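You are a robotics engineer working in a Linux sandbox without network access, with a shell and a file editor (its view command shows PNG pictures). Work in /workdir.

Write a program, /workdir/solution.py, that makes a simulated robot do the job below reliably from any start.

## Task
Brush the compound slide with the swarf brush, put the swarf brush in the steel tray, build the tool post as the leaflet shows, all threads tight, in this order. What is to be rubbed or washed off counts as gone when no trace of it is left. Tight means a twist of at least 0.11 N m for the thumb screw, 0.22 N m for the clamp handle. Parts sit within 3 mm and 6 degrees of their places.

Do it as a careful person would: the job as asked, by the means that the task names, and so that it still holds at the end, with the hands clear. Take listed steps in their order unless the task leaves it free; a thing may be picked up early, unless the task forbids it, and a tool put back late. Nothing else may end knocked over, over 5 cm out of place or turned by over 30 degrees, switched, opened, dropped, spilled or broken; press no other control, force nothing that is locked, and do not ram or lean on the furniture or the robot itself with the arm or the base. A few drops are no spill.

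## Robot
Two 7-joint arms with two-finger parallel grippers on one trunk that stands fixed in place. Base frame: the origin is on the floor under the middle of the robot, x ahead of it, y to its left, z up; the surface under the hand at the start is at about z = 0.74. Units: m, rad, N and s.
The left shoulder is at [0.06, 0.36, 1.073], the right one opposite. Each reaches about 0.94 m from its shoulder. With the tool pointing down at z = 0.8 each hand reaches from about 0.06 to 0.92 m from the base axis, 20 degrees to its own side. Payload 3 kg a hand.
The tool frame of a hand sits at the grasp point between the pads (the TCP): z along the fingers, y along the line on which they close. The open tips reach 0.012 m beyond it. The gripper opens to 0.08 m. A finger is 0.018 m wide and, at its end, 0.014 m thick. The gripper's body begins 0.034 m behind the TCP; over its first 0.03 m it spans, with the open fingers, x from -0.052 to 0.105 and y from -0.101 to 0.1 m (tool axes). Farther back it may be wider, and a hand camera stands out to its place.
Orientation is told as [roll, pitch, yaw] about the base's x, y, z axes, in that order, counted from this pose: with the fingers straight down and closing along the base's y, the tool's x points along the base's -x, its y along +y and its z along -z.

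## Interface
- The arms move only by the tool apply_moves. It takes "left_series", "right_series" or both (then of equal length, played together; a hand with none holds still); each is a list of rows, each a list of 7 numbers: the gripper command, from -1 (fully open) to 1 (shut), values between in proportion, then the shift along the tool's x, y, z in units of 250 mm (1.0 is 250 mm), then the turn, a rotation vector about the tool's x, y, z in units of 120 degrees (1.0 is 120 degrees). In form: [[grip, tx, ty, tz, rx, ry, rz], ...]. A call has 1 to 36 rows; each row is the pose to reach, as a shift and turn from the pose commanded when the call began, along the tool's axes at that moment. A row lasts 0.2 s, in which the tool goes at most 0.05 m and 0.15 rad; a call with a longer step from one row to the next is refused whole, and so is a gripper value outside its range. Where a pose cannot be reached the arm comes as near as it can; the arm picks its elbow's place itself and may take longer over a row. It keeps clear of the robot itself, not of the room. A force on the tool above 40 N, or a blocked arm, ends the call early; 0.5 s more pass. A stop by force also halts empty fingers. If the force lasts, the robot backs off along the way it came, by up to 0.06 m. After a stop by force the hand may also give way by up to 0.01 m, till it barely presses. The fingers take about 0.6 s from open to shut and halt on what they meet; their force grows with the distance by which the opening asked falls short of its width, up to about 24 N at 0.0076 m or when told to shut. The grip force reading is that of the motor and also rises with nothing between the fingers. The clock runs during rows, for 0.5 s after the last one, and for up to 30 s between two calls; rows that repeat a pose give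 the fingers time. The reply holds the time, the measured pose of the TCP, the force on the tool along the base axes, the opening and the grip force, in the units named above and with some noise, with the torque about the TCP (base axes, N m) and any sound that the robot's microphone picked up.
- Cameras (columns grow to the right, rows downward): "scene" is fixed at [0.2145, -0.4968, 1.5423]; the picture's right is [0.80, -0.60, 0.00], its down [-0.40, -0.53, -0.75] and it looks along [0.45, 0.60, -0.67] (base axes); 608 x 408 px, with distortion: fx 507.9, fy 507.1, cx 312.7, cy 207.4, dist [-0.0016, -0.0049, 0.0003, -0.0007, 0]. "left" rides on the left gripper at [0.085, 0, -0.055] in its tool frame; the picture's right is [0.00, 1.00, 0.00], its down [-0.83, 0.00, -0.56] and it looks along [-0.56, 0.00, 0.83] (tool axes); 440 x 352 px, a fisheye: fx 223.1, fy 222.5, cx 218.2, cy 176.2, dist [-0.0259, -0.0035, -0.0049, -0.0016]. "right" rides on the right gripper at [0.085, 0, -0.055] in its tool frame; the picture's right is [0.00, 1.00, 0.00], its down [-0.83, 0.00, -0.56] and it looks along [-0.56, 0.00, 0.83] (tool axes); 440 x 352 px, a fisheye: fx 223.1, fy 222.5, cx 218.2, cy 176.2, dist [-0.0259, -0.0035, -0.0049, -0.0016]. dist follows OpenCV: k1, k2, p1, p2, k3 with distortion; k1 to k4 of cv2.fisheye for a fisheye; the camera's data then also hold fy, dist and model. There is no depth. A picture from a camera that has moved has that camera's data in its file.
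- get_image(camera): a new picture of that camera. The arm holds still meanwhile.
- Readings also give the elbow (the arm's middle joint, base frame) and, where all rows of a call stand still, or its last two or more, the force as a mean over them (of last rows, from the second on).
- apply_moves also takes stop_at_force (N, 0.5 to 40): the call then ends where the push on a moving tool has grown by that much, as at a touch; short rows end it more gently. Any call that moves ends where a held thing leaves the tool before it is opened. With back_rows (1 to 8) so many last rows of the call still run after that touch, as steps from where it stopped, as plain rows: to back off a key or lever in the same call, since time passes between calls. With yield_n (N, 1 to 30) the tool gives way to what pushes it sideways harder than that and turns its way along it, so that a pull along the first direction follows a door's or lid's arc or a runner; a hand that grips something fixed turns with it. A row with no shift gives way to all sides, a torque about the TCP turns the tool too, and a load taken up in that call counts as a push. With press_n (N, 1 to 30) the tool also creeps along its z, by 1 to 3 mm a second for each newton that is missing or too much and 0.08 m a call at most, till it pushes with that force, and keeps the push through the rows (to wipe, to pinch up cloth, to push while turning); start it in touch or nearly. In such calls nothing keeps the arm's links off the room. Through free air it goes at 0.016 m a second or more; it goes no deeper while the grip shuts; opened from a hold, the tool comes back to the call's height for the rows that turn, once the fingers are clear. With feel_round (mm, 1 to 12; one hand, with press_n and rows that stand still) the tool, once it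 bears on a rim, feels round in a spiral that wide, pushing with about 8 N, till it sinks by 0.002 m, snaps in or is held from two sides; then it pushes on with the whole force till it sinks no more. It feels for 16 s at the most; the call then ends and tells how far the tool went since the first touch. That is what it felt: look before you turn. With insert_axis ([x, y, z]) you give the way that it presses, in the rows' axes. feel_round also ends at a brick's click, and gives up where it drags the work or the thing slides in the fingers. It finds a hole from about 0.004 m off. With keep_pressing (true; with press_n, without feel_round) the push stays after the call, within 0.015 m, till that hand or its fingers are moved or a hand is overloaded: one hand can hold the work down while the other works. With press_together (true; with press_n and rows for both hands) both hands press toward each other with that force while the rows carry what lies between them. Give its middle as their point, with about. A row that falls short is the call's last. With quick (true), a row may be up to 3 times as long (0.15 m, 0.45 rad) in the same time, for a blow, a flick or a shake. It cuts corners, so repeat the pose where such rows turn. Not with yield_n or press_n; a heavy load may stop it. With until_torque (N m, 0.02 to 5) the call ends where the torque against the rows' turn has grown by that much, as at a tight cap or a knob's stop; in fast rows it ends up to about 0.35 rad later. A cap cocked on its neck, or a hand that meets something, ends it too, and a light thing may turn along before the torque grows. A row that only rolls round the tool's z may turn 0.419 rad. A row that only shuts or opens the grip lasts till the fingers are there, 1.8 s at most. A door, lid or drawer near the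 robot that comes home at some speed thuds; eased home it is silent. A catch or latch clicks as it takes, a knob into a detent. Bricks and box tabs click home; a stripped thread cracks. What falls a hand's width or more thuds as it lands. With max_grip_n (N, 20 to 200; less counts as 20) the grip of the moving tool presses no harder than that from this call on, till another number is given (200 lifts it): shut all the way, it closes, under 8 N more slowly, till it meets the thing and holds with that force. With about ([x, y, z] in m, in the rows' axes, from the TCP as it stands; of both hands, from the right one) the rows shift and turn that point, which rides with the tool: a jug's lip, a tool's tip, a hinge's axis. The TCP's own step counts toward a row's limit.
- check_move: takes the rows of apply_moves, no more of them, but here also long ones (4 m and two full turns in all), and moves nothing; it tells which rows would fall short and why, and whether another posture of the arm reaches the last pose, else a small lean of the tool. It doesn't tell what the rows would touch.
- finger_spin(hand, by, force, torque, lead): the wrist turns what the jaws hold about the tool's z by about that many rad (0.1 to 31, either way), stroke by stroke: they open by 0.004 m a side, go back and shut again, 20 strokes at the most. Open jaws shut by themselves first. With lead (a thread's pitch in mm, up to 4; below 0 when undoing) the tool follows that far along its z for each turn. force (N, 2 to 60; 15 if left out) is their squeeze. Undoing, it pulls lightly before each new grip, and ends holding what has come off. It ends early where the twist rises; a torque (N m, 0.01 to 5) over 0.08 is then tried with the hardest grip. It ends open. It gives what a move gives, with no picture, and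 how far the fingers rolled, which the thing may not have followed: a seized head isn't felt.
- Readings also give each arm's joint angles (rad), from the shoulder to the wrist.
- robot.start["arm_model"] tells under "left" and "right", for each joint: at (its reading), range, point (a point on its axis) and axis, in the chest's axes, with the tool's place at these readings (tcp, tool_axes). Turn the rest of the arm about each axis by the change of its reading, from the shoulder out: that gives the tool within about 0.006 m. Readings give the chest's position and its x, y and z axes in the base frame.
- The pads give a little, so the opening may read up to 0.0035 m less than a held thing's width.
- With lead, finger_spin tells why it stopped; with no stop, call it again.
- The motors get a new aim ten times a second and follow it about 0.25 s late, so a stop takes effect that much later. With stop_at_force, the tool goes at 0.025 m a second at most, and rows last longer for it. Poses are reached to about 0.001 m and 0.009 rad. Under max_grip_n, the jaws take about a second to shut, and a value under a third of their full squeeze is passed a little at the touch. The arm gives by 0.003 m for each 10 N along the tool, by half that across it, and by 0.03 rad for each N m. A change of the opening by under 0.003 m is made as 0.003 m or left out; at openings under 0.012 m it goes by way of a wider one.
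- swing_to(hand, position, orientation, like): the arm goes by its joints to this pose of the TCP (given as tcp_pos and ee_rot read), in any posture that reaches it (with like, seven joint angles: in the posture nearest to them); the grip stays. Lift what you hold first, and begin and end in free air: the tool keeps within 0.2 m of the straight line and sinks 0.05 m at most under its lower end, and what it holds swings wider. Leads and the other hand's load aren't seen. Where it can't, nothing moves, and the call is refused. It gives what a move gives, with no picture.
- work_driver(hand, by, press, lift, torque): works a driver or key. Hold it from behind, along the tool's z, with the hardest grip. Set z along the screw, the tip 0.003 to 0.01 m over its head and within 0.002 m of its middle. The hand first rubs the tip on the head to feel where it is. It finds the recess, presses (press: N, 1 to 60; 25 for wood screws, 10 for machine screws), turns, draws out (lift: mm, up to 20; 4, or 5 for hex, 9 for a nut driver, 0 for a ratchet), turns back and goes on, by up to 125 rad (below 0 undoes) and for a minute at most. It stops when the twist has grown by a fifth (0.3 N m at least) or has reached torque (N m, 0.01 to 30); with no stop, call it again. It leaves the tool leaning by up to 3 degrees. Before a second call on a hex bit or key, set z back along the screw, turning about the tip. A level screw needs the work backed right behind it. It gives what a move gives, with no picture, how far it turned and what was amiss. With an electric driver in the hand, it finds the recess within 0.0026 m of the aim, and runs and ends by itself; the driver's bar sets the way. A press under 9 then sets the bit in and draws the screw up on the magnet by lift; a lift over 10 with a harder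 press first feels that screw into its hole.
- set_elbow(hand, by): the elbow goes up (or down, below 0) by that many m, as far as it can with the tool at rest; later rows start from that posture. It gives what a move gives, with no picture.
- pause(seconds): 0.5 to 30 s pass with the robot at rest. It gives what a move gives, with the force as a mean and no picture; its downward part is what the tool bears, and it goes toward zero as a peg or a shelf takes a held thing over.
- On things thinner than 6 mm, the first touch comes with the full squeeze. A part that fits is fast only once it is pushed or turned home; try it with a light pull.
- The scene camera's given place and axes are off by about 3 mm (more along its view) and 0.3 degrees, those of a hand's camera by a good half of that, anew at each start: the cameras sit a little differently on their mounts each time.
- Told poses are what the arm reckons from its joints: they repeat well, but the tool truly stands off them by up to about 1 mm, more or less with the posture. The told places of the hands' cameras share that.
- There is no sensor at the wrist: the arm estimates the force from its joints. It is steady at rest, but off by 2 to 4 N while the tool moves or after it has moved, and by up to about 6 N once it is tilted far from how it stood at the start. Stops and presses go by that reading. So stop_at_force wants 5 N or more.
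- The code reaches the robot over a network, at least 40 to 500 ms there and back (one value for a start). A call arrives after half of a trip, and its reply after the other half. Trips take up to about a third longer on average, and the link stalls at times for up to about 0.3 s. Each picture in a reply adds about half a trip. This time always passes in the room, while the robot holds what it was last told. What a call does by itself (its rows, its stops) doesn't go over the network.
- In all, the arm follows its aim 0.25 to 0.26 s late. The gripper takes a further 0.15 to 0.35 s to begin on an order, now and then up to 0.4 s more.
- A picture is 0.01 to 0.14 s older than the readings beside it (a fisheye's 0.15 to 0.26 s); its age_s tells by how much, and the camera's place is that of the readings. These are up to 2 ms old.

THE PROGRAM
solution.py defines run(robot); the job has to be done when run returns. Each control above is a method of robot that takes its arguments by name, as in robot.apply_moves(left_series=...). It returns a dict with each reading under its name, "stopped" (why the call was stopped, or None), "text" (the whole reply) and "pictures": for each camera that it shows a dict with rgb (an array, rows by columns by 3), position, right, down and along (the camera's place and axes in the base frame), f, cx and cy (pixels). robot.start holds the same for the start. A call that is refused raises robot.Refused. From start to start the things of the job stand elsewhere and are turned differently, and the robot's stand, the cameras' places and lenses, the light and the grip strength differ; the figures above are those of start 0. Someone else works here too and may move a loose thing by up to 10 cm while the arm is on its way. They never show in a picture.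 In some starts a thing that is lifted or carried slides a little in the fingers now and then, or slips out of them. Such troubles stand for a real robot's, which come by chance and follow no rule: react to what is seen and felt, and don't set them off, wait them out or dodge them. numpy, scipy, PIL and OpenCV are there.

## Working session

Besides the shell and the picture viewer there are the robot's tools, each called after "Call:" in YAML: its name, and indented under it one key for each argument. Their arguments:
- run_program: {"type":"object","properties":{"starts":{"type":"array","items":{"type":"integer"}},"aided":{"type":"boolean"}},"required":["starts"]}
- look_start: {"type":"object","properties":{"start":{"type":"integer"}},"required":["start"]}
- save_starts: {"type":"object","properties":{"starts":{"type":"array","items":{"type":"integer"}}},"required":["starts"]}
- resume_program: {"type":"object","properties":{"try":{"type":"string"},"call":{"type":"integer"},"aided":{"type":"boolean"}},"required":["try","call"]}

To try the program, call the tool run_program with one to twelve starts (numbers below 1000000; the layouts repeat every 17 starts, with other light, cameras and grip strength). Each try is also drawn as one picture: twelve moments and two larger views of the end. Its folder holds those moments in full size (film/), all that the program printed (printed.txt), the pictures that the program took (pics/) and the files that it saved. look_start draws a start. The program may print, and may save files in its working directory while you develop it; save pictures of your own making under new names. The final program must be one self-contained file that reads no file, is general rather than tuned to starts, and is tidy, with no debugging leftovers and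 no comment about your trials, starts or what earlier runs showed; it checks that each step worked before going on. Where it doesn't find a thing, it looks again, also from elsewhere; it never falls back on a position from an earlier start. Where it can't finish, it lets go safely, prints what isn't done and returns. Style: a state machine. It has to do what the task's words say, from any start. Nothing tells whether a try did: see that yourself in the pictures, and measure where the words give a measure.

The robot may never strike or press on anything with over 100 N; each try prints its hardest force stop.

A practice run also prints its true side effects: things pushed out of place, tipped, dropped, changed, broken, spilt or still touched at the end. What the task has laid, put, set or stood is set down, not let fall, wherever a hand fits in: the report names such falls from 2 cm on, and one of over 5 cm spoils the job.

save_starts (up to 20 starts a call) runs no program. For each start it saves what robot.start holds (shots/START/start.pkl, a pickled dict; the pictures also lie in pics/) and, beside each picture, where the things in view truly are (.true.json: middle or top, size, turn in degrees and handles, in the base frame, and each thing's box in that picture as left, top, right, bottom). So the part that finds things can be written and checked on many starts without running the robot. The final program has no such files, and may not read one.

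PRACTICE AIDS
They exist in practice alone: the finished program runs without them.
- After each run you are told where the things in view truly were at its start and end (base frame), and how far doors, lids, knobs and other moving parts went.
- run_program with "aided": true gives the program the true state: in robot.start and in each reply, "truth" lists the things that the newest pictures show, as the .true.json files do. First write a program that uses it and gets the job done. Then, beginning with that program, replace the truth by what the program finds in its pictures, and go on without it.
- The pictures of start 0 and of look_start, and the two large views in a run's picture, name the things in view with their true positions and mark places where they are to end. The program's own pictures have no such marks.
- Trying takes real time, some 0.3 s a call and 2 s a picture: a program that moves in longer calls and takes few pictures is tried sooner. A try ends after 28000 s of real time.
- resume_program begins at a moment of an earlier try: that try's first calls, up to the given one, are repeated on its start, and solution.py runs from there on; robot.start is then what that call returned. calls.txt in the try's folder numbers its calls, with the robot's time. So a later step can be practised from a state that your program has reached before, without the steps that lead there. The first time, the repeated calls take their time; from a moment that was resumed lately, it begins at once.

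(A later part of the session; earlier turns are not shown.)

```bash
cd /workdir; cat src/k*.py
```

```text
# ---------------------------------------------------------------- taking, placing and turning

DOWN = turn('y', 180)
SURVEY_LANES = {'left': (260, 130, 0), 'right': (-390, -260, -130)}
PITCH, MOST_TWIST = 1.5, 0.6
# Where else to try when a part lands on a rim: along the line of sight, which is less sure, and across it.
PECKS = np.array(sorted(((1.15 * (x + y % 2 / 2), y) for x in range(-6, 7) for y in range(-3, 4)),
                        key=lambda at: np.hypot(at[0], 1.4 * at[1]))[1:61])


def spiral(hand, middle, angle, pitch=0.0):
    """Poses that turn the hand clockwise about the vertical through a point, sinking by the pitch for each turn."""
    angles = np.linspace(0, angle, int(abs(angle) // (21 if hand[2, 2] < -0.9999 else 8)) + 2)[1:]
    return [shift(z=-pitch * part / 360) @ twirled(hand, middle, -part) for part in angles]


def clockwise(first, second):
    """The angle, from -90 on, by which the second direction lies clockwise of the first when seen from above."""
    return (np.degrees(np.arctan2(first[1], first[0]) - np.arctan2(second[1], second[0])) + 90) % 360 - 90


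class Worker:
    """Works on the bench with one arm at a time, while the other one waits aside."""

    def __init__(self, robot):
        self.arms = [Arm(robot, 'left'), Arm(robot, 'right')]
        self.out, self.bench = list(self.arms), None

    def park(self, arm):
        if arm in self.out:
            terrain = self.bench.terrain(arm.load) if self.bench else Terrain(arm.pose[:3, 3], [])
            arm.travel(shift(470, 500 if arm.side == 'left' else -500, 1060) @ DOWN, terrain, 60)
            self.out.remove(arm)

    def use(self, arm):
        for other in self.arms:
            if other is not arm:
                self.park(other)
        self.out = [arm]

    def look(self, arm):
        view = arm.view()
        view.expect(self.bench.scene())
        return view

    def look_from(self, arm, pose):
        """A view from this pose, or from one higher up and nearer the shoulder where that is needed."""
        inward, terrain = unit((arm.chain.points[0] - pose[:3, 3]) * (1, 1, 0)), self.bench.terrain()
        poses = np.array([arm.raised(shift(*inward * way) @ pose, terrain) for way in range(0, 200, 20)])
        arm.travel(poses[np.argmin(arm.chain.solve(poses)[1] + 0.25 * np.arange(len(poses)))], terrain, 60)
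        return self.look(arm)

    def look_around(self, aside):
        """Views of the whole bench from its near and from its far side, with their lanes shifted aside."""
        views = []
        for arm in sorted(self.arms, key=lambda arm: arm not in self.out):
            self.use(arm)
            arm.set_opening(WIDE_OPEN)
            lanes = SURVEY_LANES[arm.side]
            poses = [shift(-85, y + aside, 135) @ DOWN for y in lanes]
            poses += [shift(17, y + aside, 130) @ turn('y', -15) @ turn('z', 180) @ DOWN for y in lanes[::-1]]
            views += [self.look_from(arm, self.bench.board.pose @ pose) for pose in poses]
        return views

    def look_over(self, arm, hand):
        """Views of what is before the hand at this pose: from above on either side, and from close by."""
        side = np.sign(dot(hand[:3, 1], arm.pose[:3, 3] - hand[:3, 3]) + 1e-9)
        poses = [shift(z=80) @ hand @ shift(y=80 * way) for way in (side, -side)]
        return [self.look_from(arm, pose) for pose in poses + [shift(z=25) @ hand @ shift(z=-BACK_OFF)]]

    def locate(self, thing, views):
        if not confirm(self.bench, thing, views):
            raise Setback(f'the {thing.kind.name} is no longer where it was')

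    def take(self, thing, route):
        """Look at the thing closely, grip it and lift it clear; returns the arm that holds it."""
        pick = route.pick(thing)
        self.use(pick.arm)
        pick.arm.set_opening(max(pick.opening, 40))
        self.locate(thing, self.look_over(pick.arm, pick.hand))
        pick = route.pick(thing)
        arm = pick.arm
        self.reach(arm, pick.hand, pick.opening)
        arm.set_opening(0)
        trace('grip', thing.kind.name, arm.opening, 'for', pick.width, arm.force)
        missed = point_in(inv(arm.pose), pick.hand[:3, 3]) * (1, 0, 1)
        arm.square = arm.holds(pick.width)
        if not arm.square and (arm.opening < 3 or abs(arm.opening - pick.width) > 8 or not arm.feel(shift(z=6) @ arm.pose, 2, 16)):
            raise Setback(f'the {thing.kind.name} is not between the fingers as meant')
        arm.load, arm.width = thing, pick.width if arm.square else arm.opening + 1
        arm.hold = arm.grasped = shift(*missed) @ pick.hold
        arm.move(shift(z=12) @ arm.pose, arm.raised(arm.pose, route.terrain, 20), stride=12)
        self.feel_load(arm)
        return arm

    def reach(self, arm, hand, opening):
        """Bring the opened fingers in along their length."""
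        self.use(arm)
        before, terrain = hand @ shift(z=-BACK_OFF), self.bench.terrain()
        arm.set_opening(opening)
        arm.travel(arm.raised(before, terrain), terrain, 20)
        arm.move(before, stride=20)
        arm.feel(hand, 3, TOUCH + 2)
        trace('reached', arm.stopped or '', point_in(inv(arm.pose), hand[:3, 3]))
        if arm.short_of(hand) > 2.5:
            raise Setback('the fingers do not get round the thing')

    @staticmethod
    def feel_load(arm):
        if abs(arm.opening + 1 - arm.width) > 4:
            raise Setback(f'the {arm.load.kind.name} has slipped in the fingers')

    def check_load(self, arm):
        """Make sure that the load is still held, and see how; returns the view."""
        self.feel_load(arm)
        view = self.look(arm)
        check_hold(self.bench, arm, view)
        return view

    def carry(self, arm, route):
        """Bring the load over the place where it is best put, and make sure of both; returns the drop."""
        def hand():
            return shift(*drop.place.anchor.pose[:3, :3] @ drop.place.aside) @ drop.pose @ inv(arm.hold)

        drop = route.drop(arm)
        for _ in range(3):
            planned = hand()
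            arm.travel(arm.raised(planned, route.terrain), route.terrain, 20)
            view = self.check_load(arm)
            if drop.place.anchor is not self.bench.board:
                self.locate(drop.place.anchor, [view])
            change = step_between(planned, hand())
            if norm(change[:3]) < 3 and norm(change[3:]) < 0.08:
                break
            drop = route.drop(arm)
        return drop

    def bring(self, thing, goal, doubt):
        """Take a thing to its goal, by way of stops if need be; returns the arm, which still holds it, and the drop."""
        for _ in range(4):
            terrain = self.bench.terrain(thing)
            route = Route(thing.kind, goal, self.bench.stops(thing, terrain), terrain, self.arms, doubt)
            arm = next((arm for arm in self.arms if arm.load is thing), None) or self.take(thing, route)
            drop = self.deliver(arm, route)
            if drop.place is goal:
                return arm, drop
            self.leave(arm, drop)
        raise Setback(f'no hold is found to bring the {thing.kind.name} to its place')

    def deliver(self, arm, route):
        """Carry the load on and, unless it is to work there, let it down; if it misses at first, look once more."""
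        drop = self.carry(arm, route)
        if not drop.place.reaches and not self.lower(arm, drop, insist=False):
            drop = self.carry(arm, route)
            self.lower(arm, drop, insist=True)
        return drop

    def lower(self, arm, drop, insist):
        """Let the load down until it bears at its place, feeling for the way in where it catches above that.

        Unless told to insist, it gives up, and tells so, if the load lands on the first rim.
        """
        place, goal = drop.place, drop.pose @ inv(arm.hold)
        start, free = shift(*place.anchor.pose[:3, :3] @ place.aside) @ goal, max(place.catches, default=8) + 7
        arm.move(*(shift(z=height) @ start for height in (max(arm.pose[2, 3] - goal[2, 3], free), free + 12, free)))
        if any(place.aside):
            self.slide_in(arm, shift(z=2.5) @ start, shift(z=2.5) @ goal)
        across = unit(goal[:3, 1] * (1, 1, 0))
        shifts = iter([shift(*aside) for aside in PECKS @ [np.cross(across, UP), across]])
        twirls = iter([twirled(np.eye(4), drop.pose[:3, 3], way * angle) for angle in (2, 4, 6, 8) for way in (1, -1)])
        aim, jams, home = goal, 0, drop.lift + (3.5 if place.catches else 15)
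        while (height := self.sink(arm, aim, place.catches)) > home or drop.run and not self.thread_on(arm, drop.run):
            rims = [catch for catch in place.catches if -6 < height - catch < (np.inf if catch == place.catches[0] else 3)]
            if rims and rims[0] == place.catches[0] and not insist:
                return False
            if rims:
                changes = twirls if place.keyed and rims[0] == place.catches[-1] else shifts
                aim = self.peck(arm, (change @ goal for change in changes), height)
            elif place.catches and (jams := jams + 1) < 3:
                arm.feel(shift(z=max(height - 8, -2)) @ aim, 0.7, 2 * TOUCH)
                trace('pushed', (arm.pose - aim)[:3, 3], arm.force)
            else:
                raise Setback(f'the {arm.load.kind.name} does not go down to its place')
        if place.catches and not drop.run:
            self.check_load(arm)
            off, tilt = norm(arm.load.place - drop.pose[:3, 3]), angle_between(arm.load.pose[:3, 2], drop.pose[:3, 2])
            if off > drop.lift + 7 or tilt > 20:
                raise Setback(f'the {arm.load.kind.name} has given way in the fingers')
        return True

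    @staticmethod
    def slide_in(arm, start, end):
        arm.feel(start, 4)
        arm.feel(end, 1.5)
        trace('slid in', arm.stopped, (arm.pose - end)[:3, 3], arm.force)
        if arm.short_of(end) > 2.5:
            raise Setback(f'the {arm.load.kind.name} does not go into its slot')

    @staticmethod
    def sink(arm, aim, catches):
        """Go down, slowest past the catches, until the load bears or is past the aim; returns the height over that."""
        heights = [arm.pose[2, 3] - aim[2, 3]]
        while heights[-1] > -4:
            heights.append(heights[-1] - (0.7 if any(-3 < heights[-1] - catch < 5 for catch in (*catches, 0)) else 2.2))
        arm.play([shift(z=height) @ aim for height in heights + heights[-1:]], stop_at_force=TOUCH)
        trace('sank', (arm.stopped or 'free')[:18], (arm.pose - aim)[:3, 3], arm.force, arm.opening)
        return arm.pose[2, 3] - aim[2, 3]

    @staticmethod
    def peck(arm, aims, height):
        """Try the aims gently in turn, from a rim at this height; returns the first at which the load goes in."""
        for aim in aims:
            lifted = shift(z=height + 2 - arm.pose[2, 3]) @ arm.pose
            poses = [lifted] * 2 + [shift(z=height + above) @ aim for above in (2, 2, 0.5, -1, -2.2, -2.2)]
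            arm.play(poses, stop_at_force=3 * TOUCH)
            trace('peck', (arm.pose - aim)[:3, 3] - height * UP, arm.force, arm.stopped)
            if arm.pose[2, 3] - aim[2, 3] < height - 1.6:
                return aim
        raise Setback(f'the {arm.load.kind.name} does not find its way in')

    def thread_on(self, arm, run):
        """Turn the load by the run, and tell whether it then withstands a light pull; if not, turn it back."""
        start, middle = arm.pose, arm.load.place
        self.stroke(arm, middle, run)
        lifted = shift(z=5) @ arm.pose
        caught = not arm.feel(lifted, 0.7) and arm.short_of(lifted) > 2.5
        trace('pulled', caught, arm.short_of(lifted), arm.force)
        if not caught:
            arm.move(lifted, shift(z=5) @ start)
        return caught

    @staticmethod
    def let_go(arm, opening):
        arm.set_opening(opening)
        arm.load = None
        arm.move(arm.pose @ shift(z=-BACK_OFF), stride=10, slack=10)

    def leave(self, arm, drop):
        thing = arm.load
        self.let_go(arm, drop.opening)
        thing.pose = drop.pose

    def put_away(self, arm, doubt):
        """Set the load down at a stop, or, if it is not held as it should be, by touch on a bare spot."""
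        thing, terrain = arm.load, self.bench.terrain(arm.load)
        arm.move(arm.raised(arm.pose, terrain, 10), stride=10, slack=30)
        stops = self.bench.stops(thing, terrain)
        try:
            self.feel_load(arm)
            self.leave(arm, self.deliver(arm, Route(thing.kind, stops[0], stops[1:], terrain, self.arms, doubt)))
        except Setback:
            spots = apply(self.bench.board.pose, self.bench.bare_spots(terrain))
            spot = min(spots, key=lambda spot: norm(spot - arm.chain.points[0]))
            hand = shift(*spot) @ turn('z', heading(arm.pose @ DOWN)) @ DOWN
            arm.travel(arm.raised(hand, terrain, 60), terrain, 20)
            arm.feel(hand, 2.5)
            self.let_go(arm, arm.opening + 12)

    def look_at_swarf(self, arm, vantage, terrain):
        slide = self.bench.the(SLIDE)
        arm.travel(arm.raised(slide.pose @ vantage, terrain), terrain, 60)
        view = self.check_load(arm)
        self.locate(slide, [view])
        view.expect(self.bench.scene())
        return swarf_grain(slide, view)

    @staticmethod
    def sweep(arm, drop, deeper):
        """One bout of strokes to and fro over the swarf."""
        slide, terrain = drop.place.anchor, drop.route.terrain
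        middle = shift(z=drop.lift - deeper) @ drop.local @ inv(arm.hold)
        arm.travel(arm.raised(slide.pose @ middle, terrain), terrain, 20)
        arm.move(slide.pose @ middle, stride=10, slack=10)
        arm.move(*[slide.pose @ shift(*corner) @ middle for corner in [*STROKES, (0, 0)]], stride=16, slack=10)
        arm.move(shift(z=40) @ arm.pose, stride=16, slack=20)

    def plan_grip(self, part, doubt, threaded=False):
        """How to take a part that is fitted, and how far it can be turned then."""
        grasps = grasps_of(part.kind)
        upright = (grasps.poses[:, 2, 2] < -0.78) & (grasps.widths == grasps.widths[0])
        grasps = Grasps(grasps.poses[upright], grasps.widths[upright], grasps.costs[upright])
        place = Place(part, SPINS if threaded else symmetries(part.kind), threaded=threaded)
        table = Table(place, grasps, self.bench.terrain(part), self.arms)
        costs = table.costs + (grasps.costs + doubt(*table.costs.shape[:2]))[..., None]
        costs += [[[2 * (arm not in self.out)]] for arm in self.arms]
        cost, index = cheapest(costs)
        if np.isinf(cost):
            raise Setback(f'no way is found to grip the {part.kind.name}')
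        opening = np.roll(table.openings[index[1]], -index[2])[:table.runs[index] + 1].min()
        trace('plan stroke', self.arms[index[0]].side, cost, 'tilt', angle_between(table.hands[index[1:]][:3, 2], -UP), 'run', 15 * table.runs[index], 'opening', opening, grasps.poses[index[1]][:3, 3], heading(grasps.poses[index[1]]))
        pick = Pick(self.arms[index[0]], table.hands[index[1:]], opening, inv(grasps.poses[index[1]]), grasps.widths[0])
        return pick, 15 * table.runs[index]

    @staticmethod
    def grip_anew(pick, part, turned=0.0):
        """Shut the fingers at the pick, to which they go back, opened, if they have turned a round part from there."""
        arm, back = pick.arm, spiral(pick.hand, part.place, turned)[::-1] if turned else []
        arm.follow([*back, pick.hand, pick.hand], 4, [pick.opening] * (len(back) + 1) + [0])
        trace('grip', part.kind.name, arm.opening, arm.force)
        if not arm.holds(pick.width):
            raise Setback(f'the {part.kind.name} is not between the fingers as meant')

    @staticmethod
    def stroke(arm, middle, run, twist=MOST_TWIST):
        """Turn the hand about a point by the run, or until it is resisted with the twist; returns the angle."""
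        start = arm.pose
        arm.play(spiral(start, middle, run, PITCH), until_torque=twist)
        trace('stroke', twist, run, clockwise(start[:3, 1], arm.pose[:3, 1]), 'torque', arm.torque, 'force', arm.force)
        return clockwise(start[:3, 1], arm.pose[:3, 1])

    def nudge(self, part, pose, doubt):
        """Grip a fitted part and slide it the little way to this pose."""
        pick, _ = self.plan_grip(part, doubt)
        self.reach(pick.arm, pick.hand, pick.opening)
        self.grip_anew(pick, part)
        pick.arm.feel(pose @ inv(part.pose) @ pick.hand, 1, 2 * TOUCH)
        self.bench.move(part, pose)
        self.let_go(pick.arm, pick.opening)

    def plan_crank(self, handle, doubt):
        """The arm, and the slant of its hand, whose shut fingers best go all round with the handle's ball."""
        slants = np.array([spun @ turn('y', tilt) @ DOWN for spun in SPINS for tilt in range(-36, 37, 9)])
        hands = np.array([shift(*point_in(handle.pose @ spun, HANDLE_BALL)) @ slants for spun in SPINS[::2]])
        costs = appraise(hands.reshape(-1, 4, 4), np.zeros(12 * len(slants)), self.bench.terrain(handle), self.arms)[0]
        costs = costs.reshape(len(self.arms), 12, -1).max(1)
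        cost, (arm, slant) = cheapest(costs + doubt(*costs.shape))
        if np.isinf(cost):
            raise Setback('no way is found to turn the clamp handle')
        trace('plan crank', self.arms[arm].side, cost, slants[slant][:3, 2], slants[slant][:3, 0])
        return self.arms[arm], slants[slant]

    def look_at_post(self):
        """Views of the tool post from the near side, by the arm that is at work."""
        arm, middle = self.out[0], self.bench.the(TURRET).place
        arm.set_opening(WIDE_OPEN)
        return [self.look_from(arm, shift(*middle + (-30, way, 110)) @ turn('z', -way / 2) @ DOWN) for way in (70, 0, -70)]
```

```bash
cd /workdir; cat src/l*.py; cat tools/hooks.py tools/build.py tools/plan.py
```

```text
# ---------------------------------------------------------------- the job

class State(Enum):
    ORIENT = auto()
    SURVEY = auto()
    SECURE = auto()
    BRUSH = auto()
    STOW = auto()
    FIT = auto()
    ALIGN = auto()
    SCREW_DOWN = auto()
    CLAMP = auto()
    INSPECT = auto()
    RECOVER = auto()
    FINISH = auto()
    DONE = auto()


class Job(Worker):
    """The state machine: each state's method does its step, checks it and names the next state."""
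    TRIES = 6

    def __init__(self, robot):
        super().__init__(robot)
        self.robot = robot
        self.brushed = self.stowed = False
        self.secured, self.aligned, self.tight, self.turned = set(), set(), set(), Counter()
        self.setbacks, self.chance = Counter(), np.random.default_rng(0)
        self.surveys = 0
        self.swarf = self.vantage = self.unproven = None
        self.faults = []

    def run(self):
        state = State.ORIENT
        while state is not State.DONE:
            try:
                enter(self, state)
                state = getattr(self, state.name.lower())()
            except Setback as setback:
                print(f'{state.name.lower()}: {setback}')
                trace('SETBACK', setback)
                self.setbacks[self.stage()] += 1
                state = State.RECOVER if self.tries() <= self.TRIES + 1 else State.DONE
        self.report()

    def stage(self):
        return self.brushed, self.stowed, len(self.secured), len(self.tight), self.bench and self.open_seat()

    def tries(self):
        return self.setbacks[self.stage()]

    def doubt(self, *shape):
        """Chance costs, so that what has failed is not tried in just the same way again."""
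        return self.chance.uniform(0, min(self.tries(), 2), shape)

    def open_seat(self):
        """The first seat whose part is missing or loose."""
        return next((seat for seat in SEATS if seat not in self.bench.fitted or seat.twist and seat not in self.tight), None)

    def leaning(self):
        """The screws that lie against an edge, off which they may slip and roll away."""
        tilts = {screw: angle_between(screw.pose[:3, 2], UP) for screw in self.bench.spare(SCREW)}
        return [screw for screw, tilt in tilts.items()
                if screw not in self.secured and min(abs(tilt - rest) for rest in SCREW.rests) > 5]

    def due(self):
        seat = self.open_seat()
        if self.leaning():
            return State.SECURE
        if not self.brushed:
            return State.BRUSH
        if not self.stowed:
            return State.STOW
        if not seat:
            return State.INSPECT
        if seat in self.bench.fitted:
            return State.CLAMP if seat.kind is HANDLE else State.SCREW_DOWN
        return State.ALIGN if seat.clamps and seat.clamps not in self.aligned else State.FIT

    def prove(self, views):
        """Count the part that was last put in as fitted only if the views show it in its seat."""
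        seat, part = self.unproven
        left = max(1 - self.turned[seat] / seat.turns, 0) if seat.twist else 0
        seated = shift(z=seat.short * left) @ self.bench.seat_pose(seat)
        poses = [seated]
        if part.kind is HANDLE:
            poses = [seated @ turn('z', heading(inv(seated) @ part.pose)), on_stand(HANDLE, seated, views)[0]]
        allowed = 2.5 if part.kind in (RED_TOOL, BLUE_TOOL) else 1.3 if part.kind is TURRET else 0.95
        self.bench.fitted.pop(seat, None)
        if misfit(self.bench, part, poses, views) < allowed:
            self.bench.fitted[seat] = part
            self.unproven = self.unproven if seat.twist else None
        return seat in self.bench.fitted

    def prove_from(self, arm):
        """Prove the part from where the hand is, and from either side of that if it must be."""
        seat, part = self.unproven
        above, views = arm.pose, [self.look_from(arm, arm.pose)]
        if seat in self.bench.fitted:
            self.locate(self.bench.the(TURRET), views)
        if not self.prove(views):
            arm.set_opening(WIDE_OPEN)
            if not self.prove(views + [self.look_from(arm, shift(z=30) @ above @ shift(y=way)) for way in (60, -60)]):
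                raise Setback(f'the {part.kind.name} does not sit in its place')

    def orient(self):
        if self.tries():
            for arm in self.arms:
                self.park(arm)
        self.bench = find_bench([arm.view(None if self.tries() else self.robot.start['pictures'][arm.side]) for arm in self.arms])
        return State.SURVEY

    def survey(self):
        views = self.look_around((0, 45, -45)[self.surveys % 3])
        if not self.surveys:
            calibrate(self.bench, views, self.arms)
        if self.unproven:
            seat, part = self.unproven
            nearest = nearest_views(views, part.place, 4)
            confirm(self.bench, self.bench.the(seat.carrier), nearest)
            if not self.prove(nearest):
                self.unproven, self.turned[seat] = None, 0
        find_things(self.bench, views, self.arms)
        for arm in self.arms:
            arm.offset = shift(*arm.pads)
        self.surveys += 1
        return self.due()

    def secure(self):
        screw = self.leaning()[0]
        holes = self.bench.stands(screw)
        if holes and self.tries() < 3:
            self.leave(*self.bring(screw, holes[0], self.doubt))
        self.secured.add(screw)
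        return self.due()

    def brush(self):
        """Sweep ever deeper until two looks in a row find no swarf, or only the slide's own pattern stays."""
        brush, slide = self.bench.the(BRUSH), self.bench.the(SLIDE)
        arm, drop = self.bring(brush, self.bench.sweep(self.bench.terrain(brush)), self.doubt)
        terrain = drop.route.terrain
        if self.swarf is None:
            points = apply(slide.pose, SWARF + [(x, y, 0.5) for x in ticks(40, 12) for y in ticks(34, 12)])
            self.vantage = inv(slide.pose) @ arm.vantage(points, terrain)
            self.swarf = self.look_at_swarf(arm, self.vantage, terrain)
        left = [1.0]
        for deeper in DIPS:
            drop = drop.route.drop(arm)
            if drop.place is not drop.route.goal:
                raise Setback('the swarf brush has turned in the fingers')
            self.sweep(arm, drop, deeper)
            left.append(swarf_left(self.swarf, self.look_at_swarf(arm, self.vantage, terrain)))
            if max(left[-2:]) < 0.3:
                break
        if left[-1] > 0.6 or left[-2] - left[-1] > 0.3:
            raise Setback('some swarf does not come off')
        self.brushed = True
        return self.due()

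    def stow(self):
        brush = self.bench.the(BRUSH)
        arm, drop = self.bring(brush, self.bench.tray_place(), self.doubt)
        self.leave(arm, drop)
        self.locate(brush, [self.look_from(arm, shift(z=70) @ arm.pose)])
        if not self.bench.in_tray(brush):
            raise Setback('the swarf brush does not lie in the tray')
        self.stowed = True
        return self.due()

    def fit(self):
        seat = self.open_seat()
        parts = self.bench.spare(seat.kind)
        if not parts:
            raise Setback(f'no {seat.kind.name} is found')
        part = parts[self.tries() // 2 % len(parts)]
        arm, drop = self.bring(part, self.bench.goal(seat), self.doubt)
        self.unproven, self.turned[seat] = (seat, part), drop.run / 360
        self.let_go(arm, drop.opening)
        self.prove_from(arm)
        return self.due()

    def align(self):
        """Bring the part that is about to be clamped back to its place, off which screwing may have shaken it."""
        seat = next(seat for seat in SEATS if seat.kind is self.open_seat().clamps)
        part = self.bench.fitted[seat]
        for limit in (0.4, 0.5, 0.7):
            views = self.look_at_post()
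            if seat.carrier is TURRET:
                self.locate(self.bench.the(TURRET), views)
            off = misfit(self.bench, part, [self.bench.seat_pose(seat)], views)
            if off < limit or off < 1 and self.tries():
                self.aligned.add(seat.kind)
                return self.due()
            if np.isinf(off):
                del self.bench.fitted[seat]
                break
            self.nudge(part, self.bench.seat_pose(seat), self.doubt)
        raise Setback(f'the {part.kind.name} does not stay in its place')

    def screw_down(self):
        """Give a screw all its turns and a little more, and go on until two strokes in a row are resisted at once."""
        seat, screw = self.unproven
        screw.pose = shift(z=self.bench.seat_pose(seat)[2, 3] + 2 - screw.place[2]) @ screw.pose
        pick, run = self.plan_grip(screw, self.doubt, threaded=True)
        self.reach(pick.arm, pick.hand, pick.opening)
        angle = resisted = 0
        while resisted < 2:
            beyond = self.turned[seat] - seat.turns
            if beyond > 2:
                self.turned[seat] = seat.turns
                raise Setback('the thumb screw does not get tight')
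            self.grip_anew(pick, screw, angle)
            angle = self.stroke(pick.arm, screw.place, run, seat.twist if beyond > 0.1 else MOST_TWIST)
            resisted = resisted + 1 if angle < 26 else 0
            self.turned[seat] += (angle - 2) / 360
        self.let_go(pick.arm, pick.opening)
        return self.tightened(pick.arm)

    def clamp(self):
        """Push the handle round by its ball, at last in small steps, until it bears well over the twist asked for."""
        seat, handle = self.unproven
        arm, slant = self.plan_crank(handle, self.doubt)

        def behind_ball(angle):
            return shift(*point_in(handle.pose @ turn('z', 18 - angle), HANDLE_BALL) + UP) @ slant

        self.reach(arm, behind_ball(-20), 0)
        pushes, enough = [0.0], seat.twist * 1000 / HANDLE_BALL[0] + 4
        while min(pushes[-2:]) < enough:
            left = 360 * (seat.turns - self.turned[seat])
            if left < -400:
                self.turned[seat] = seat.turns
                raise Setback('the clamp handle does not get tight')
            rows = int(np.clip((left - 30) / 3.5, 1, 30)) if max(pushes[-4:]) < 5.5 else 1
            free = arm.play([behind_ball(3.5 * row) for row in [*range(1, rows + 1), rows]], stop_at_force=enough + 1)
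            angle = clockwise(behind_ball(0)[:3, 3] - handle.place, (arm.aim @ arm.offset)[:3, 3] - handle.place)
            handle.pose = handle.pose @ turn('z', -angle) @ shift(z=-seat.short / seat.turns * angle / 360)
            self.turned[seat] += angle / 360
            pushes.append(dot(arm.force, handle.pose[:3, 1]) if free else enough)
            trace('crank', self.turned[seat], heading(handle.pose), pushes[-1], arm.force, free)
        arm.move(behind_ball(-15))
        self.let_go(arm, 0)
        return self.tightened(arm)

    def tightened(self, arm):
        """Count a thread as tight once its part is also seen to have gone all the way down."""
        seat, _ = self.unproven
        self.turned[seat] = seat.turns
        self.prove_from(arm)
        self.tight.add(seat)
        self.unproven = None
        return self.due()

    def inspect(self):
        """See that the later steps have left the earlier parts in their places."""
        views = self.look_at_post()
        for seat, part in self.bench.fitted.items():
            if TURRET in (seat.kind, seat.carrier) and misfit(self.bench, part, [self.bench.seat_pose(seat)], views) > 1:
                self.faults.append(f'keep the {part.kind.name} in its place')
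        return State.FINISH

    def recover(self):
        """Empty the hands and take them off the work."""
        for arm in self.out:
            arm.rest()
            holding = arm.asked == 0 and arm.opening > 1
            if holding and arm.load and arm.load not in (self.unproven or ()):
                self.put_away(arm, self.doubt)
            elif holding:
                self.let_go(arm, arm.opening + 5)
            elif self.bench:
                arm.load = None
                arm.feel(arm.pose @ shift(z=-BACK_OFF), 5, 15)
        if self.tries() >= self.TRIES:
            return State.FINISH
        return State.SURVEY if self.bench else State.ORIENT

    def finish(self):
        for arm in self.arms:
            self.park(arm)
        return State.DONE

    def report(self):
        fitted = self.bench.fitted if self.bench else {}
        undone = ['brush the compound slide'] * (not self.brushed) + ['put the swarf brush in the tray'] * (not self.stowed)
        undone += [f'fit the {seat.kind.name}' for seat in SEATS if seat not in fitted]
        undone += [f'tighten the {seat.kind.name}' for seat in SEATS if seat.twist and seat not in self.tight]
        print('Not done: ' + '; '.join(undone + self.faults) if undone or self.faults else 'The job is done.')


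def run(robot):
    Job(robot).run()


# ================= development hooks (not part of the final program)
import pickle, time, os, sys, traceback
np.set_printoptions(precision=2, suppress=True, linewidth=200)
_log = open('log.txt', 'w'); _D = dict(n=0, t=0.0, truth=[], seen=0, t0=time.time())
def trace(*a):
    print(f"[{_D['n']} {_D['t']:.0f}s]", *[np.round(x, 2) if isinstance(x, (np.ndarray, float)) else x for x in a], file=_log, flush=True)
def offered(*a): pass
_SW = []
def swarfed(light, band):
    _SW.append(np.vstack([np.exp(light) * 1.5, 128 + band * 900]).clip(0, 255).astype(np.uint8)); cv2.imwrite('sw.png', np.hstack(_SW))
def notes(text): return ' | '.join(l for l in text.split('\n') if not l.startswith(('left_', 'right_', 'chest', 'time')) and 'joints allow' not in l)[:300]
_NAMES = {'steel tray': 'tray', 'blue turning tool': 'blue tool', 'red turning tool': 'red tool'}
_MID = {'thumb screw': (0, 0, -15), 'compound slide': (-60, 0, 22.3), 'tray': (0, 0, 9), 'swarf brush': (-30, 0, 0), 'blue tool': (3, 0, 0), 'red tool': (3, 0, 0), 'clamp handle': (33, 0, 9)}
def _true(t):
    c = point_in(t.pose, _MID.get(t.kind.name, (0, 0, 0))); best = None
    for x in _D['truth']:
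        if _NAMES.get(x['name'], x['name']) == t.kind.name and 'centre' in x:
            e = c - np.array(x['centre']) * 1000
            if best is None or norm(e) < norm(best[0]): best = (e, x)
    return '' if best is None else f"err {best[0].round(1)} tilt {angle_between(t.pose[:3, 2], UP):.0f}/{best[1].get('tilt')} yaw {heading(t.pose):.0f}/{best[1].get('yaw')} z {best[1]['centre'][2]} {best[1].get('now', '')}"
def truth_of(arm, t): return ''
def seen(tag, views, things, scene):
    ims = []
    for v in views[:4]:
        c = v.project(things[0].place); half = int(np.clip(things[0].kind.radius * 1.3 * 223 / norm(v.eye - things[0].place), 40, 130)); s = 160 / half
        M = np.array([[s, 0, -(c[0] - half) * s], [0, s, -(c[1] - half) * s]])
        im = cv2.warpAffine(v.rgb.astype(np.uint8), M, (320, 320), flags=cv2.INTER_CUBIC)
        for t in things:
            for u in v.project(find_edges(v, t, scene + things, 2).points) @ M[:, :2].T + M[:, 2]: cv2.circle(im, (int(u[0] * 8), int(u[1] * 8)), 6, (0, 255, 255), -1, cv2.LINE_AA, 3)
        ims.append(im)
    cv2.imwrite(f"v{_D['n']:04d}_{tag}_{things[0].kind.name.split()[-1]}_{_D['seen']}.png", np.hstack(ims)[:, :, ::-1]); _D['seen'] += 1
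    if _D['truth']: trace('     truth', things[0].kind.name, _true(things[0]))
_view = Arm.view; _meta = open('views.pkl', 'wb')
def _logged_view(arm, picture=None):
    v = _view(arm, picture)
    pickle.dump(dict(n=_D['n'], side=arm.side, told=v.told, rgb=cv2.imencode('.png', v.rgb.round().astype(np.uint8))[1], hand=arm.pose, opening=arm.opening, hold=arm.hold, load=arm.load and arm.load.kind.name, lens=arm.lens.pose, truth=_D['truth']), _meta); _meta.flush()
    return v
Arm.view = _logged_view
class _Spy:
    def __init__(s, robot): s.robot, s.start, s.Refused = robot, robot.start, robot.Refused
    def __getattr__(s, name):
        def call(**k):
            r = getattr(s.robot, name)(**k); _D['n'] += 1; _D['t'] = r.get('time', _D['t']) or _D['t']
            if name == 'get_image' and r.get('truth'): _D['truth'] = r['truth']['things'] if isinstance(r['truth'], dict) else r['truth']
            if name != 'get_image' and (any(w in r['text'] for w in ('out of reach', 'other arm', 'sound', 'heard', 'microphone')) or r['stopped'] and 'stop_at_force' not in k and 'feel_round' not in k): trace('   !!', r['stopped'], notes(r['text']))
            return r
        return call
_SHARED = {f'k{k.name}': k for k in globals().copy().values() if isinstance(k, Kind)} | {f's{i}': s for i, s in enumerate(SEATS)}
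class _P(pickle.Pickler):
    def persistent_id(s, o):
        if isinstance(o, _Spy): return 'robot'
        return next((n for n, x in _SHARED.items() if x is o), None) if isinstance(o, (Kind, Seat)) else None
    def reducer_override(s, o):
        if isinstance(o, type) and o.__name__ in globals() and globals()[o.__name__] is o and o.__module__ == __name__: return eval, (f'__import__("builtins")._G["{o.__name__}"]',)
        return NotImplemented
import builtins; builtins._G = globals()
def enter(job, state):
    trace('====', state.name, (job.open_seat().kind.name if job.bench and job.open_seat() else ''), f"real {time.time() - _D['t0']:.0f}s")
    with open(f"state{_D['n']:04d}.pkl", 'wb') as f: _P(f).dump((job.__dict__, state.name))
def run(robot):
    spy = _Spy(robot)
    try:
        if RESUME:
            u = pickle.Unpickler(open(RESUME, 'rb')); u.persistent_load = lambda n: spy if n == 'robot' else _SHARED[n]
            job = Job.__new__(Job); d, name = u.load(); job.__dict__.update(d); _D['n'] = int(RESUME[-8:-4])
            Job.orient = lambda self: State[name]; globals().get('experiment', Job.run)(job)
        else: Job(spy).run()
    except Exception:
        trace(traceback.format_exc()); raise
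    trace('END', f"real {time.time() - _D['t0']:.0f}s")
"""build.py [final | <run folder> <call>]"""
import sys,glob,re
src=''.join(open(f).read() for f in sorted(glob.glob('/workdir/src/[a-y]_*.py')))
if sys.argv[1:2]==['final']:
    src=re.sub(r'(?m)^ *(trace|seen|offered|enter|swarfed)\(.*\n','',src)
else:
    res=f"'/workdir/runs/{sys.argv[1]}/state{int(sys.argv[2]):04d}.pkl'" if len(sys.argv)>2 and sys.argv[1]!='-' else 'None'
    src+=open('/workdir/tools/hooks.py').read()+f'RESUME={res}\n'+(open(sys.argv[3]).read() if len(sys.argv)>3 else '')
compile(src,'solution.py','exec'); open('/workdir/solution.py','w').write(src); print(len(src.split('\n')),'lines')
exec(open('/workdir/tools/dev.py').read())
TRACE=False
nod=lambda *s: np.zeros(s)
def one(L):
    b,arms=bench_of(L); out=[]; t0=time.time()
    def bring(th,goal,keep=False):
        s=th.kind.name.split()[-1 if th.kind not in(RED_TOOL,BLUE_TOOL) else 0][:3]+':'; p0=point_in(inv(b.board.pose),th.place).round().astype(int).tolist()
        try:
            for hop in range(4):
                T=b.terrain(th); R=Route(th.kind,goal,b.stops(th,T),T,arms,nod)
                p=R.pick(th); arm,G,hand,w=p.arm,inv(p.hold),p.hand,p.width; arm.load=th; arm.hold=inv(G); arm.width=w; arm.square=True
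                c=appraise(hand[None],np.array([w]),T,[arm])[0][0,0]
                d=R.drop(arm); place,pose=d.place,d.local; th.pose=place.anchor.pose@pose; h2=th.pose@G; arm.load=None
                c2=appraise(h2[None],np.array([w]),T,[arm])[0][0,0]
                s+=f"{arm.side[0]}{angle_between(hand[:3,2],-UP):.0f}/{angle_between(h2[:3,2],-UP):.0f}"+(f"({c:.0f},{c2:.0f})" if max(c,c2)>3 else '')+('' if w==PINCHES[th.kind][0].width else f'w{w:.0f}')+('' if R.grasps is grasps_of(th.kind) else f'AWK{R.grasps.costs[np.argmin(np.abs(R.grasps.poses-G).sum((1,2)))]:.1f}')+(f'^{d.lift}' if d.lift else '')+('' if place is goal else '>S>' if place.catches else '>F>')
                if place is goal: break
        except Setback as e: s+='FAIL'+str(e)[:8]+str(p0); th.pose=goal.anchor.pose@goal.poses[0]
        out.append(s)
    br=b.the(BRUSH); p=br.pose; bring(br,b.sweep(b.terrain(br))); br.pose=p; bring(br,b.tray_place())
    for seat in SEATS:
        th=b.spare(seat.kind)[0]; bring(th,b.goal(seat)); b.fitted[seat]=th
        if seat.kind is TURRET: th.pose=b.seat_pose(seat)
        if seat.kind is HANDLE:
            w=Worker.__new__(Worker); w.arms,w.bench=arms,b
            try: a,sl=w.plan_crank(th,nod); out[-1]+=f"[{a.side[0]}{angle_between(sl[:3,2],-UP):.0f}]"
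            except Setback: out[-1]+='[FAIL]'
        elif seat.twist:
            T=b.terrain(th); t=Table(Place(th,SPINS,threaded=True),grasps_of(th.kind),T,arms); c,i=cheapest((t.costs+grasps_of(th.kind).costs[:,None])[:,:,:(1 if seat.kind is HANDLE else 24)])
            out[-1]+=f'[{t.runs[i]*15}@{angle_between(t.hands[i[1:]][:3,2],-UP):.0f},{c:.0f}]'; th.pose=b.seat_pose(seat)
    print(f'L{L} {time.time()-t0:.0f}s',' '.join(out),flush=True)
from multiprocessing import Pool
cv2.setNumThreads(1)
t=time.time(); print({k.name:len(grasps_of(k).poses) for k in PINCHES},time.time()-t)
Pool(2).map(one,list(map(int,sys.argv[1].split(','))) if len(sys.argv)>1 else range(17),1)
```

```bash
cd /workdir; export OMP_NUM_THREADS=1 OPENBLAS_NUM_THREADS=1; python3 tools/build.py; python3 -m pyflakes solution.py 2>/dev/null | head; (nice -n 19 python3 tools/plan.py 6,13,15,12,14,8,9,16 > /tmp/plan_a.txt 2>&1 &) ; cat src/b*.py src/e*.py
```

```text
2461 lines


# ---------------------------------------------------------------- the things of the job

@dataclass(eq=False)
class Kind:
    """The build of one sort of thing, in its own frame: z up when it stands as it is meant to.

    It rests on a flat top at the tilts in rests, and may be met at those in leans; a tilt is about y, or a
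    pair about y and x. It looks the same again after a turn of repeat about z, which is 0 for round things.
    """
    name: str
    shapes: list
    spacing: float = 3.0
    rests: tuple = (0,)
    leans: tuple = ()
    repeat: float = 360

    @cached_property
    def creases(self):
        """The sharp edges, without those where a shape runs flush into another of its look."""
        kept = []
        for shape in self.shapes:
            rows, alike = shape.creases(self.spacing), [other for other in self.shapes if other.look == shape.look]
            points, _, first, second = rows.transpose(1, 0, 2)
            ahead, left, right = (np.min([other.distance(points + 0.3 * way) for other in alike], 0) < 0
                                  for way in (first + second, first - second, second - first))
            kept.append(rows[ahead | ~(left | right) | (dot(first, second) > 0.5)])
        return np.concatenate(kept)

    @cached_property
    def skin(self):
        """Surface points, their normals and the look at each."""
        patches = [shape.skin(self.spacing) for shape in self.shapes]
        looks = np.concatenate([shape.looks_at(rows[:, 0]) for shape, rows in zip(self.shapes, patches)])
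        points, normals = np.concatenate(patches).transpose(1, 0, 2)
        bare = np.min([shape.distance(points + 0.3 * unit(normals)) for shape in self.shapes], 0) > 0
        return points[bare], normals[bare], looks[bare]

    @cached_property
    def radius(self):
        return max(norm(shape.corners()).max() for shape in self.shapes)


@dataclass(eq=False)
class Thing:
    kind: Kind
    pose: np.ndarray

    @property
    def place(self):
        return self.pose[:3, 3]

    def shapes(self):
        return [shape.moved(self.pose) for shape in self.kind.shapes]

    def outline(self, eye):
        """Rows of point, tangent and two normals along all lines that may show as edges."""
        eye = point_in(inv(self.pose), eye)
        rows = np.concatenate([self.kind.creases] + [s.limbs(eye, self.kind.spacing) for s in self.kind.shapes])
        rows = rows @ self.pose[:3, :3].T
        rows[:, 0] += self.place
        return rows


def board_shapes():
    shapes = [block((-140, 140), (-360, 360), (-15, 0), 'board'),
              block((-99, -71), (-125.6, 34.4), (0, 15.5), 'fixture', [(*at, 4.1) for at in RACK_HOLES]),
              block((-99, -71), (-169.6, -141.6), (0, 7.5), 'fixture', [(*PIN_STAND, 4.2)]),
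              post((0, 9), 5.7, 'fixture', at=HANDLE_PEG)]
    shapes += [post((0, 8), 5.1, 'fixture', at=at) for at in PEGS]
    for x, y in itertools.product((-1, 1), repeat=2):
        shapes += [block((25 + 14 * x, 25 + 44 * x), (-10.3 + 74 * y, -10.3 + 84 * y), (0, 5.5), 'fixture'),
                   block((25 + 34 * x, 25 + 44 * x), (-10.3 + 54 * y, -10.3 + 74 * y), (0, 5.5), 'fixture')]
    for (x, y), along in itertools.product(((35, 231.5), (40, -200.3)), (-25, 25)):
        shapes.append(block((x + along - 4, x + along + 4), (y - 13, y + 13), (0, 7), 'fixture'))
    return shapes + [block((-105.5, -64.5), (y - 4, y + 4), (0, 6), 'fixture') for y in (122, 227)]


def turning_tool(colour):
    return Kind(f'{colour} tool', [block((-52, 44), (-6, 6), (-6, 6), colour),
                                   block((44, 56), (-5, 6), (-6, 5), 'tip')], 4)


RACK_HOLES = [(-85, 20.4), (-85, -23.6), (-85, -67.6), (-85, -111.6)]
PIN_STAND = (-85, -155.6)
PEGS = [(-85, -205.6), (-85, -257.8), (-85, -312.6)]
HANDLE_PEG = (21.3, -275.2)
HANDLE_BALL = (70, 0, 26)
PIN_HOLE = (-19, -19)
SCREW_HOLES = [(22.5, 22.5), (-22.5, -22.5), (22.5, -22.5), (-22.5, 22.5)]
TABLE_TOP = -15

TABLE = Kind('table', [block((-200, 400), (-800, 800), (-50, TABLE_TOP), 'table')], 50)
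LEAFLET = Kind('leaflet', [block((-211, 211), (0, 302), (-2, 0), 'paper').moved(foot @ turn('x', 62))
                           for foot in (turn('z', -90), shift(284) @ turn('z', 90))], 12)
BOARD = Kind('board', board_shapes(), 7)
TRAY = Kind('tray', [block((-136, 136), (-37, 37), (0, 4), 'tray')]
            + [block((-130, 130), (34 * side, 37 * side), (4, 18), 'tray') for side in (-1, 1)]
            + [block((133 * side, 136 * side), (-31, 31), (4, 18), 'tray') for side in (-1, 1)], 8, repeat=180)
SLIDE = Kind('compound slide', [
    block((-105, 45), (-35, 35), (-13, 0), 'slide', [(*PIN_HOLE, 4.2)]),
    block((-101, 41), (-30.5, 30.5), (-26, -13), 'dark'),
    post((0, 70.5), 6, 'chrome'),
    rod((-105, 0, -12), (-121.5, 0, -12), 12, 'chrome'),
    block((-135, -129), (-29, 29), (-16.5, -7.5), 'chrome'),
    rod((-135, 22.3, -12), (-165, 22.3, -12), 4, 'chrome')], 5)
BRUSH = Kind('swarf brush', [
    block((-104, 6), (-4.6, 4.6), (-5, 5), 'green'),
    *flanks([(-104, 4.6), (-86, 9.7), (-41, 7), (-13, 8.2), (6, 17.6)], (-5, 5), 'green'),
    block((6, 19), (-17.6, 17.6), (-5, 5), 'green'),
    block((19, 46), (-18.5, 18.5), (-7, 7), 'ferrule'),
    block((46, 98), (-18, 18), (-6, 6), 'bristle')], 4)
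PIN = Kind('index pin', [post((-10.5, 10.5), 3.6, 'chrome')], 1.6, (0, 90), (45,), 0)
SLEEVE = Kind('centre sleeve', [post((-20.5, 20.5), 9.6, 'brass', 6.4)], 3, (0, 90), (25, 65), 0)
TURRET = Kind('tool turret', [
    block((-29, 29), (-29, 29), (7, 21), 'dark', [(0, 0, 10.1)] + [(*at, 4) for at in SCREW_HOLES]),
    block((-16, 16), (-16, 16), (-10, 7), 'dark'),
    block((-29, 29), (-29, 29), (-21, -10), 'dark', [(0, 0, 10.1)])],
    4, (0,), (15,), 90)
RED_TOOL, BLUE_TOOL = turning_tool('red'), turning_tool('blue')
SCREW = Kind('thumb screw', [post((-5.6, 5.4), 8.7, 'chrome'), post((-35.5, -5.6), 3.6, 'dark')],
             2.5, (0, 80.2, 180), (50, 65, 95, 110), 0)
WASHER = Kind('thrust washer', [post((-1.7, 1.7), 12.8, 'brass', 6.1)], 2.5, (0,), (25, 50), 0)
COLLAR = Kind('spacing collar', [post((-6.8, 6.8), 11.6, 'chrome', 6.3)], 2.5, (0, 90), (22, 45, 68), 0)
HANDLE = Kind('clamp handle', [
    post((-18, 0), 13.7, 'dark'),
    post((0, 18), 12.1, 'dark'),
    rod((12, 0, 10.9), (62, 0, 23.2), 3.4, 'chrome'),
    ball(HANDLE_BALL, 9.7, 'dark')], 3, (), (5, 40, (0, 90), (0, -90), (-9, 90), (-9, -90)))
LYING = ((3, 90), (3, -90))
REVERSIBLE = (PIN, SLEEVE, WASHER, COLLAR)

# Where the board's holes and pegs hold parts upright.
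STANDS = {SCREW: [shift(*at, 36) for at in RACK_HOLES], PIN: [shift(*PIN_STAND, 10.5)],
          SLEEVE: [shift(*PEGS[0], 20.5)], WASHER: [shift(*PEGS[1], 8.6)], COLLAR: [shift(*PEGS[2], 7)],
          HANDLE: [shift(*HANDLE_PEG, 19)]}


# ---------------------------------------------------------------- the gripper, in its tool frame

WIDE_OPEN = 80.0
BACK_OFF = 28
PAD_MIDDLE, PAD_HALF = np.array([0, 2.9]), np.array([8.5, 8.5])
PADS = Kind('pads', [block((-8.6, 8.6), (40.3 * side, 49.4 * side), (-6.2, 9.4), 'hand') for side in (-1, 1)], 2)
HOUSING = [block((-20.5, 20.5), (-101, 101), (-107, -34), 'hand'), block((-52, -20), (-15, 15), (-78, -45), 'hand')]
CAMERA = block((-13, 13), (-15, 15), (-28, 0), 'hand').moved(shift(85, 0, -55) @ turn('y', -34))
BODY = Kind('hand', HOUSING + [
    CAMERA, CAMERA.moved(shift(z=-BACK_OFF)), post((-125, -109), 90, 'hand'),
    block((-30, 30), (-12, 12), (-10, 0), 'hand').moved(shift(52, 0, -77) @ turn('y', -19))], 11)
BODY_POINTS = np.vstack([BODY.skin[0][BODY.skin[1][:, 2] > -1], BODY.creases[BODY.creases[:, 2:, 2].max(1) > 0.5, 0]])


def hand_kind(opening):
    """What a hand's own camera sees of it."""
    shapes, inner = list(HOUSING), opening / 2
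    for side in (-1, 1):
        slant = block((-9, 9), (-6, 6), (-15, 15), 'hand').moved(shift(0, side * (inner + 14), -14) @ turn('x', 35 * side))
        shapes += [block((-9, 9), (side * inner, side * (inner + 14)), (-9, 12.2), 'hand'), slant,
                   block((-10, 10), (side * (inner + 10), side * (inner + 27)), (-34, -24), 'hand')]
    return Kind('hand', shapes)


def finger_points(shut, opened):
    """Points round the room that the fingers need to come in along z and to go between two openings."""
    inner, outer = shut / 2 + 1, opened / 2 + 14
    profile = [(y, 12.2) for y in np.linspace(inner, outer, 5)] + [(inner, z) for z in (4, -4, -12, -23)]
    profile += [(outer + wider, z) for wider, z in ((0, 6), (0, -1), (4, -8), (9, -15), (13, -23), (13, -30))]
    return np.array([(x, y * side, z) for x in (-9, -3, 3, 9) for y, z in profile for side in (-1, 1)])
```

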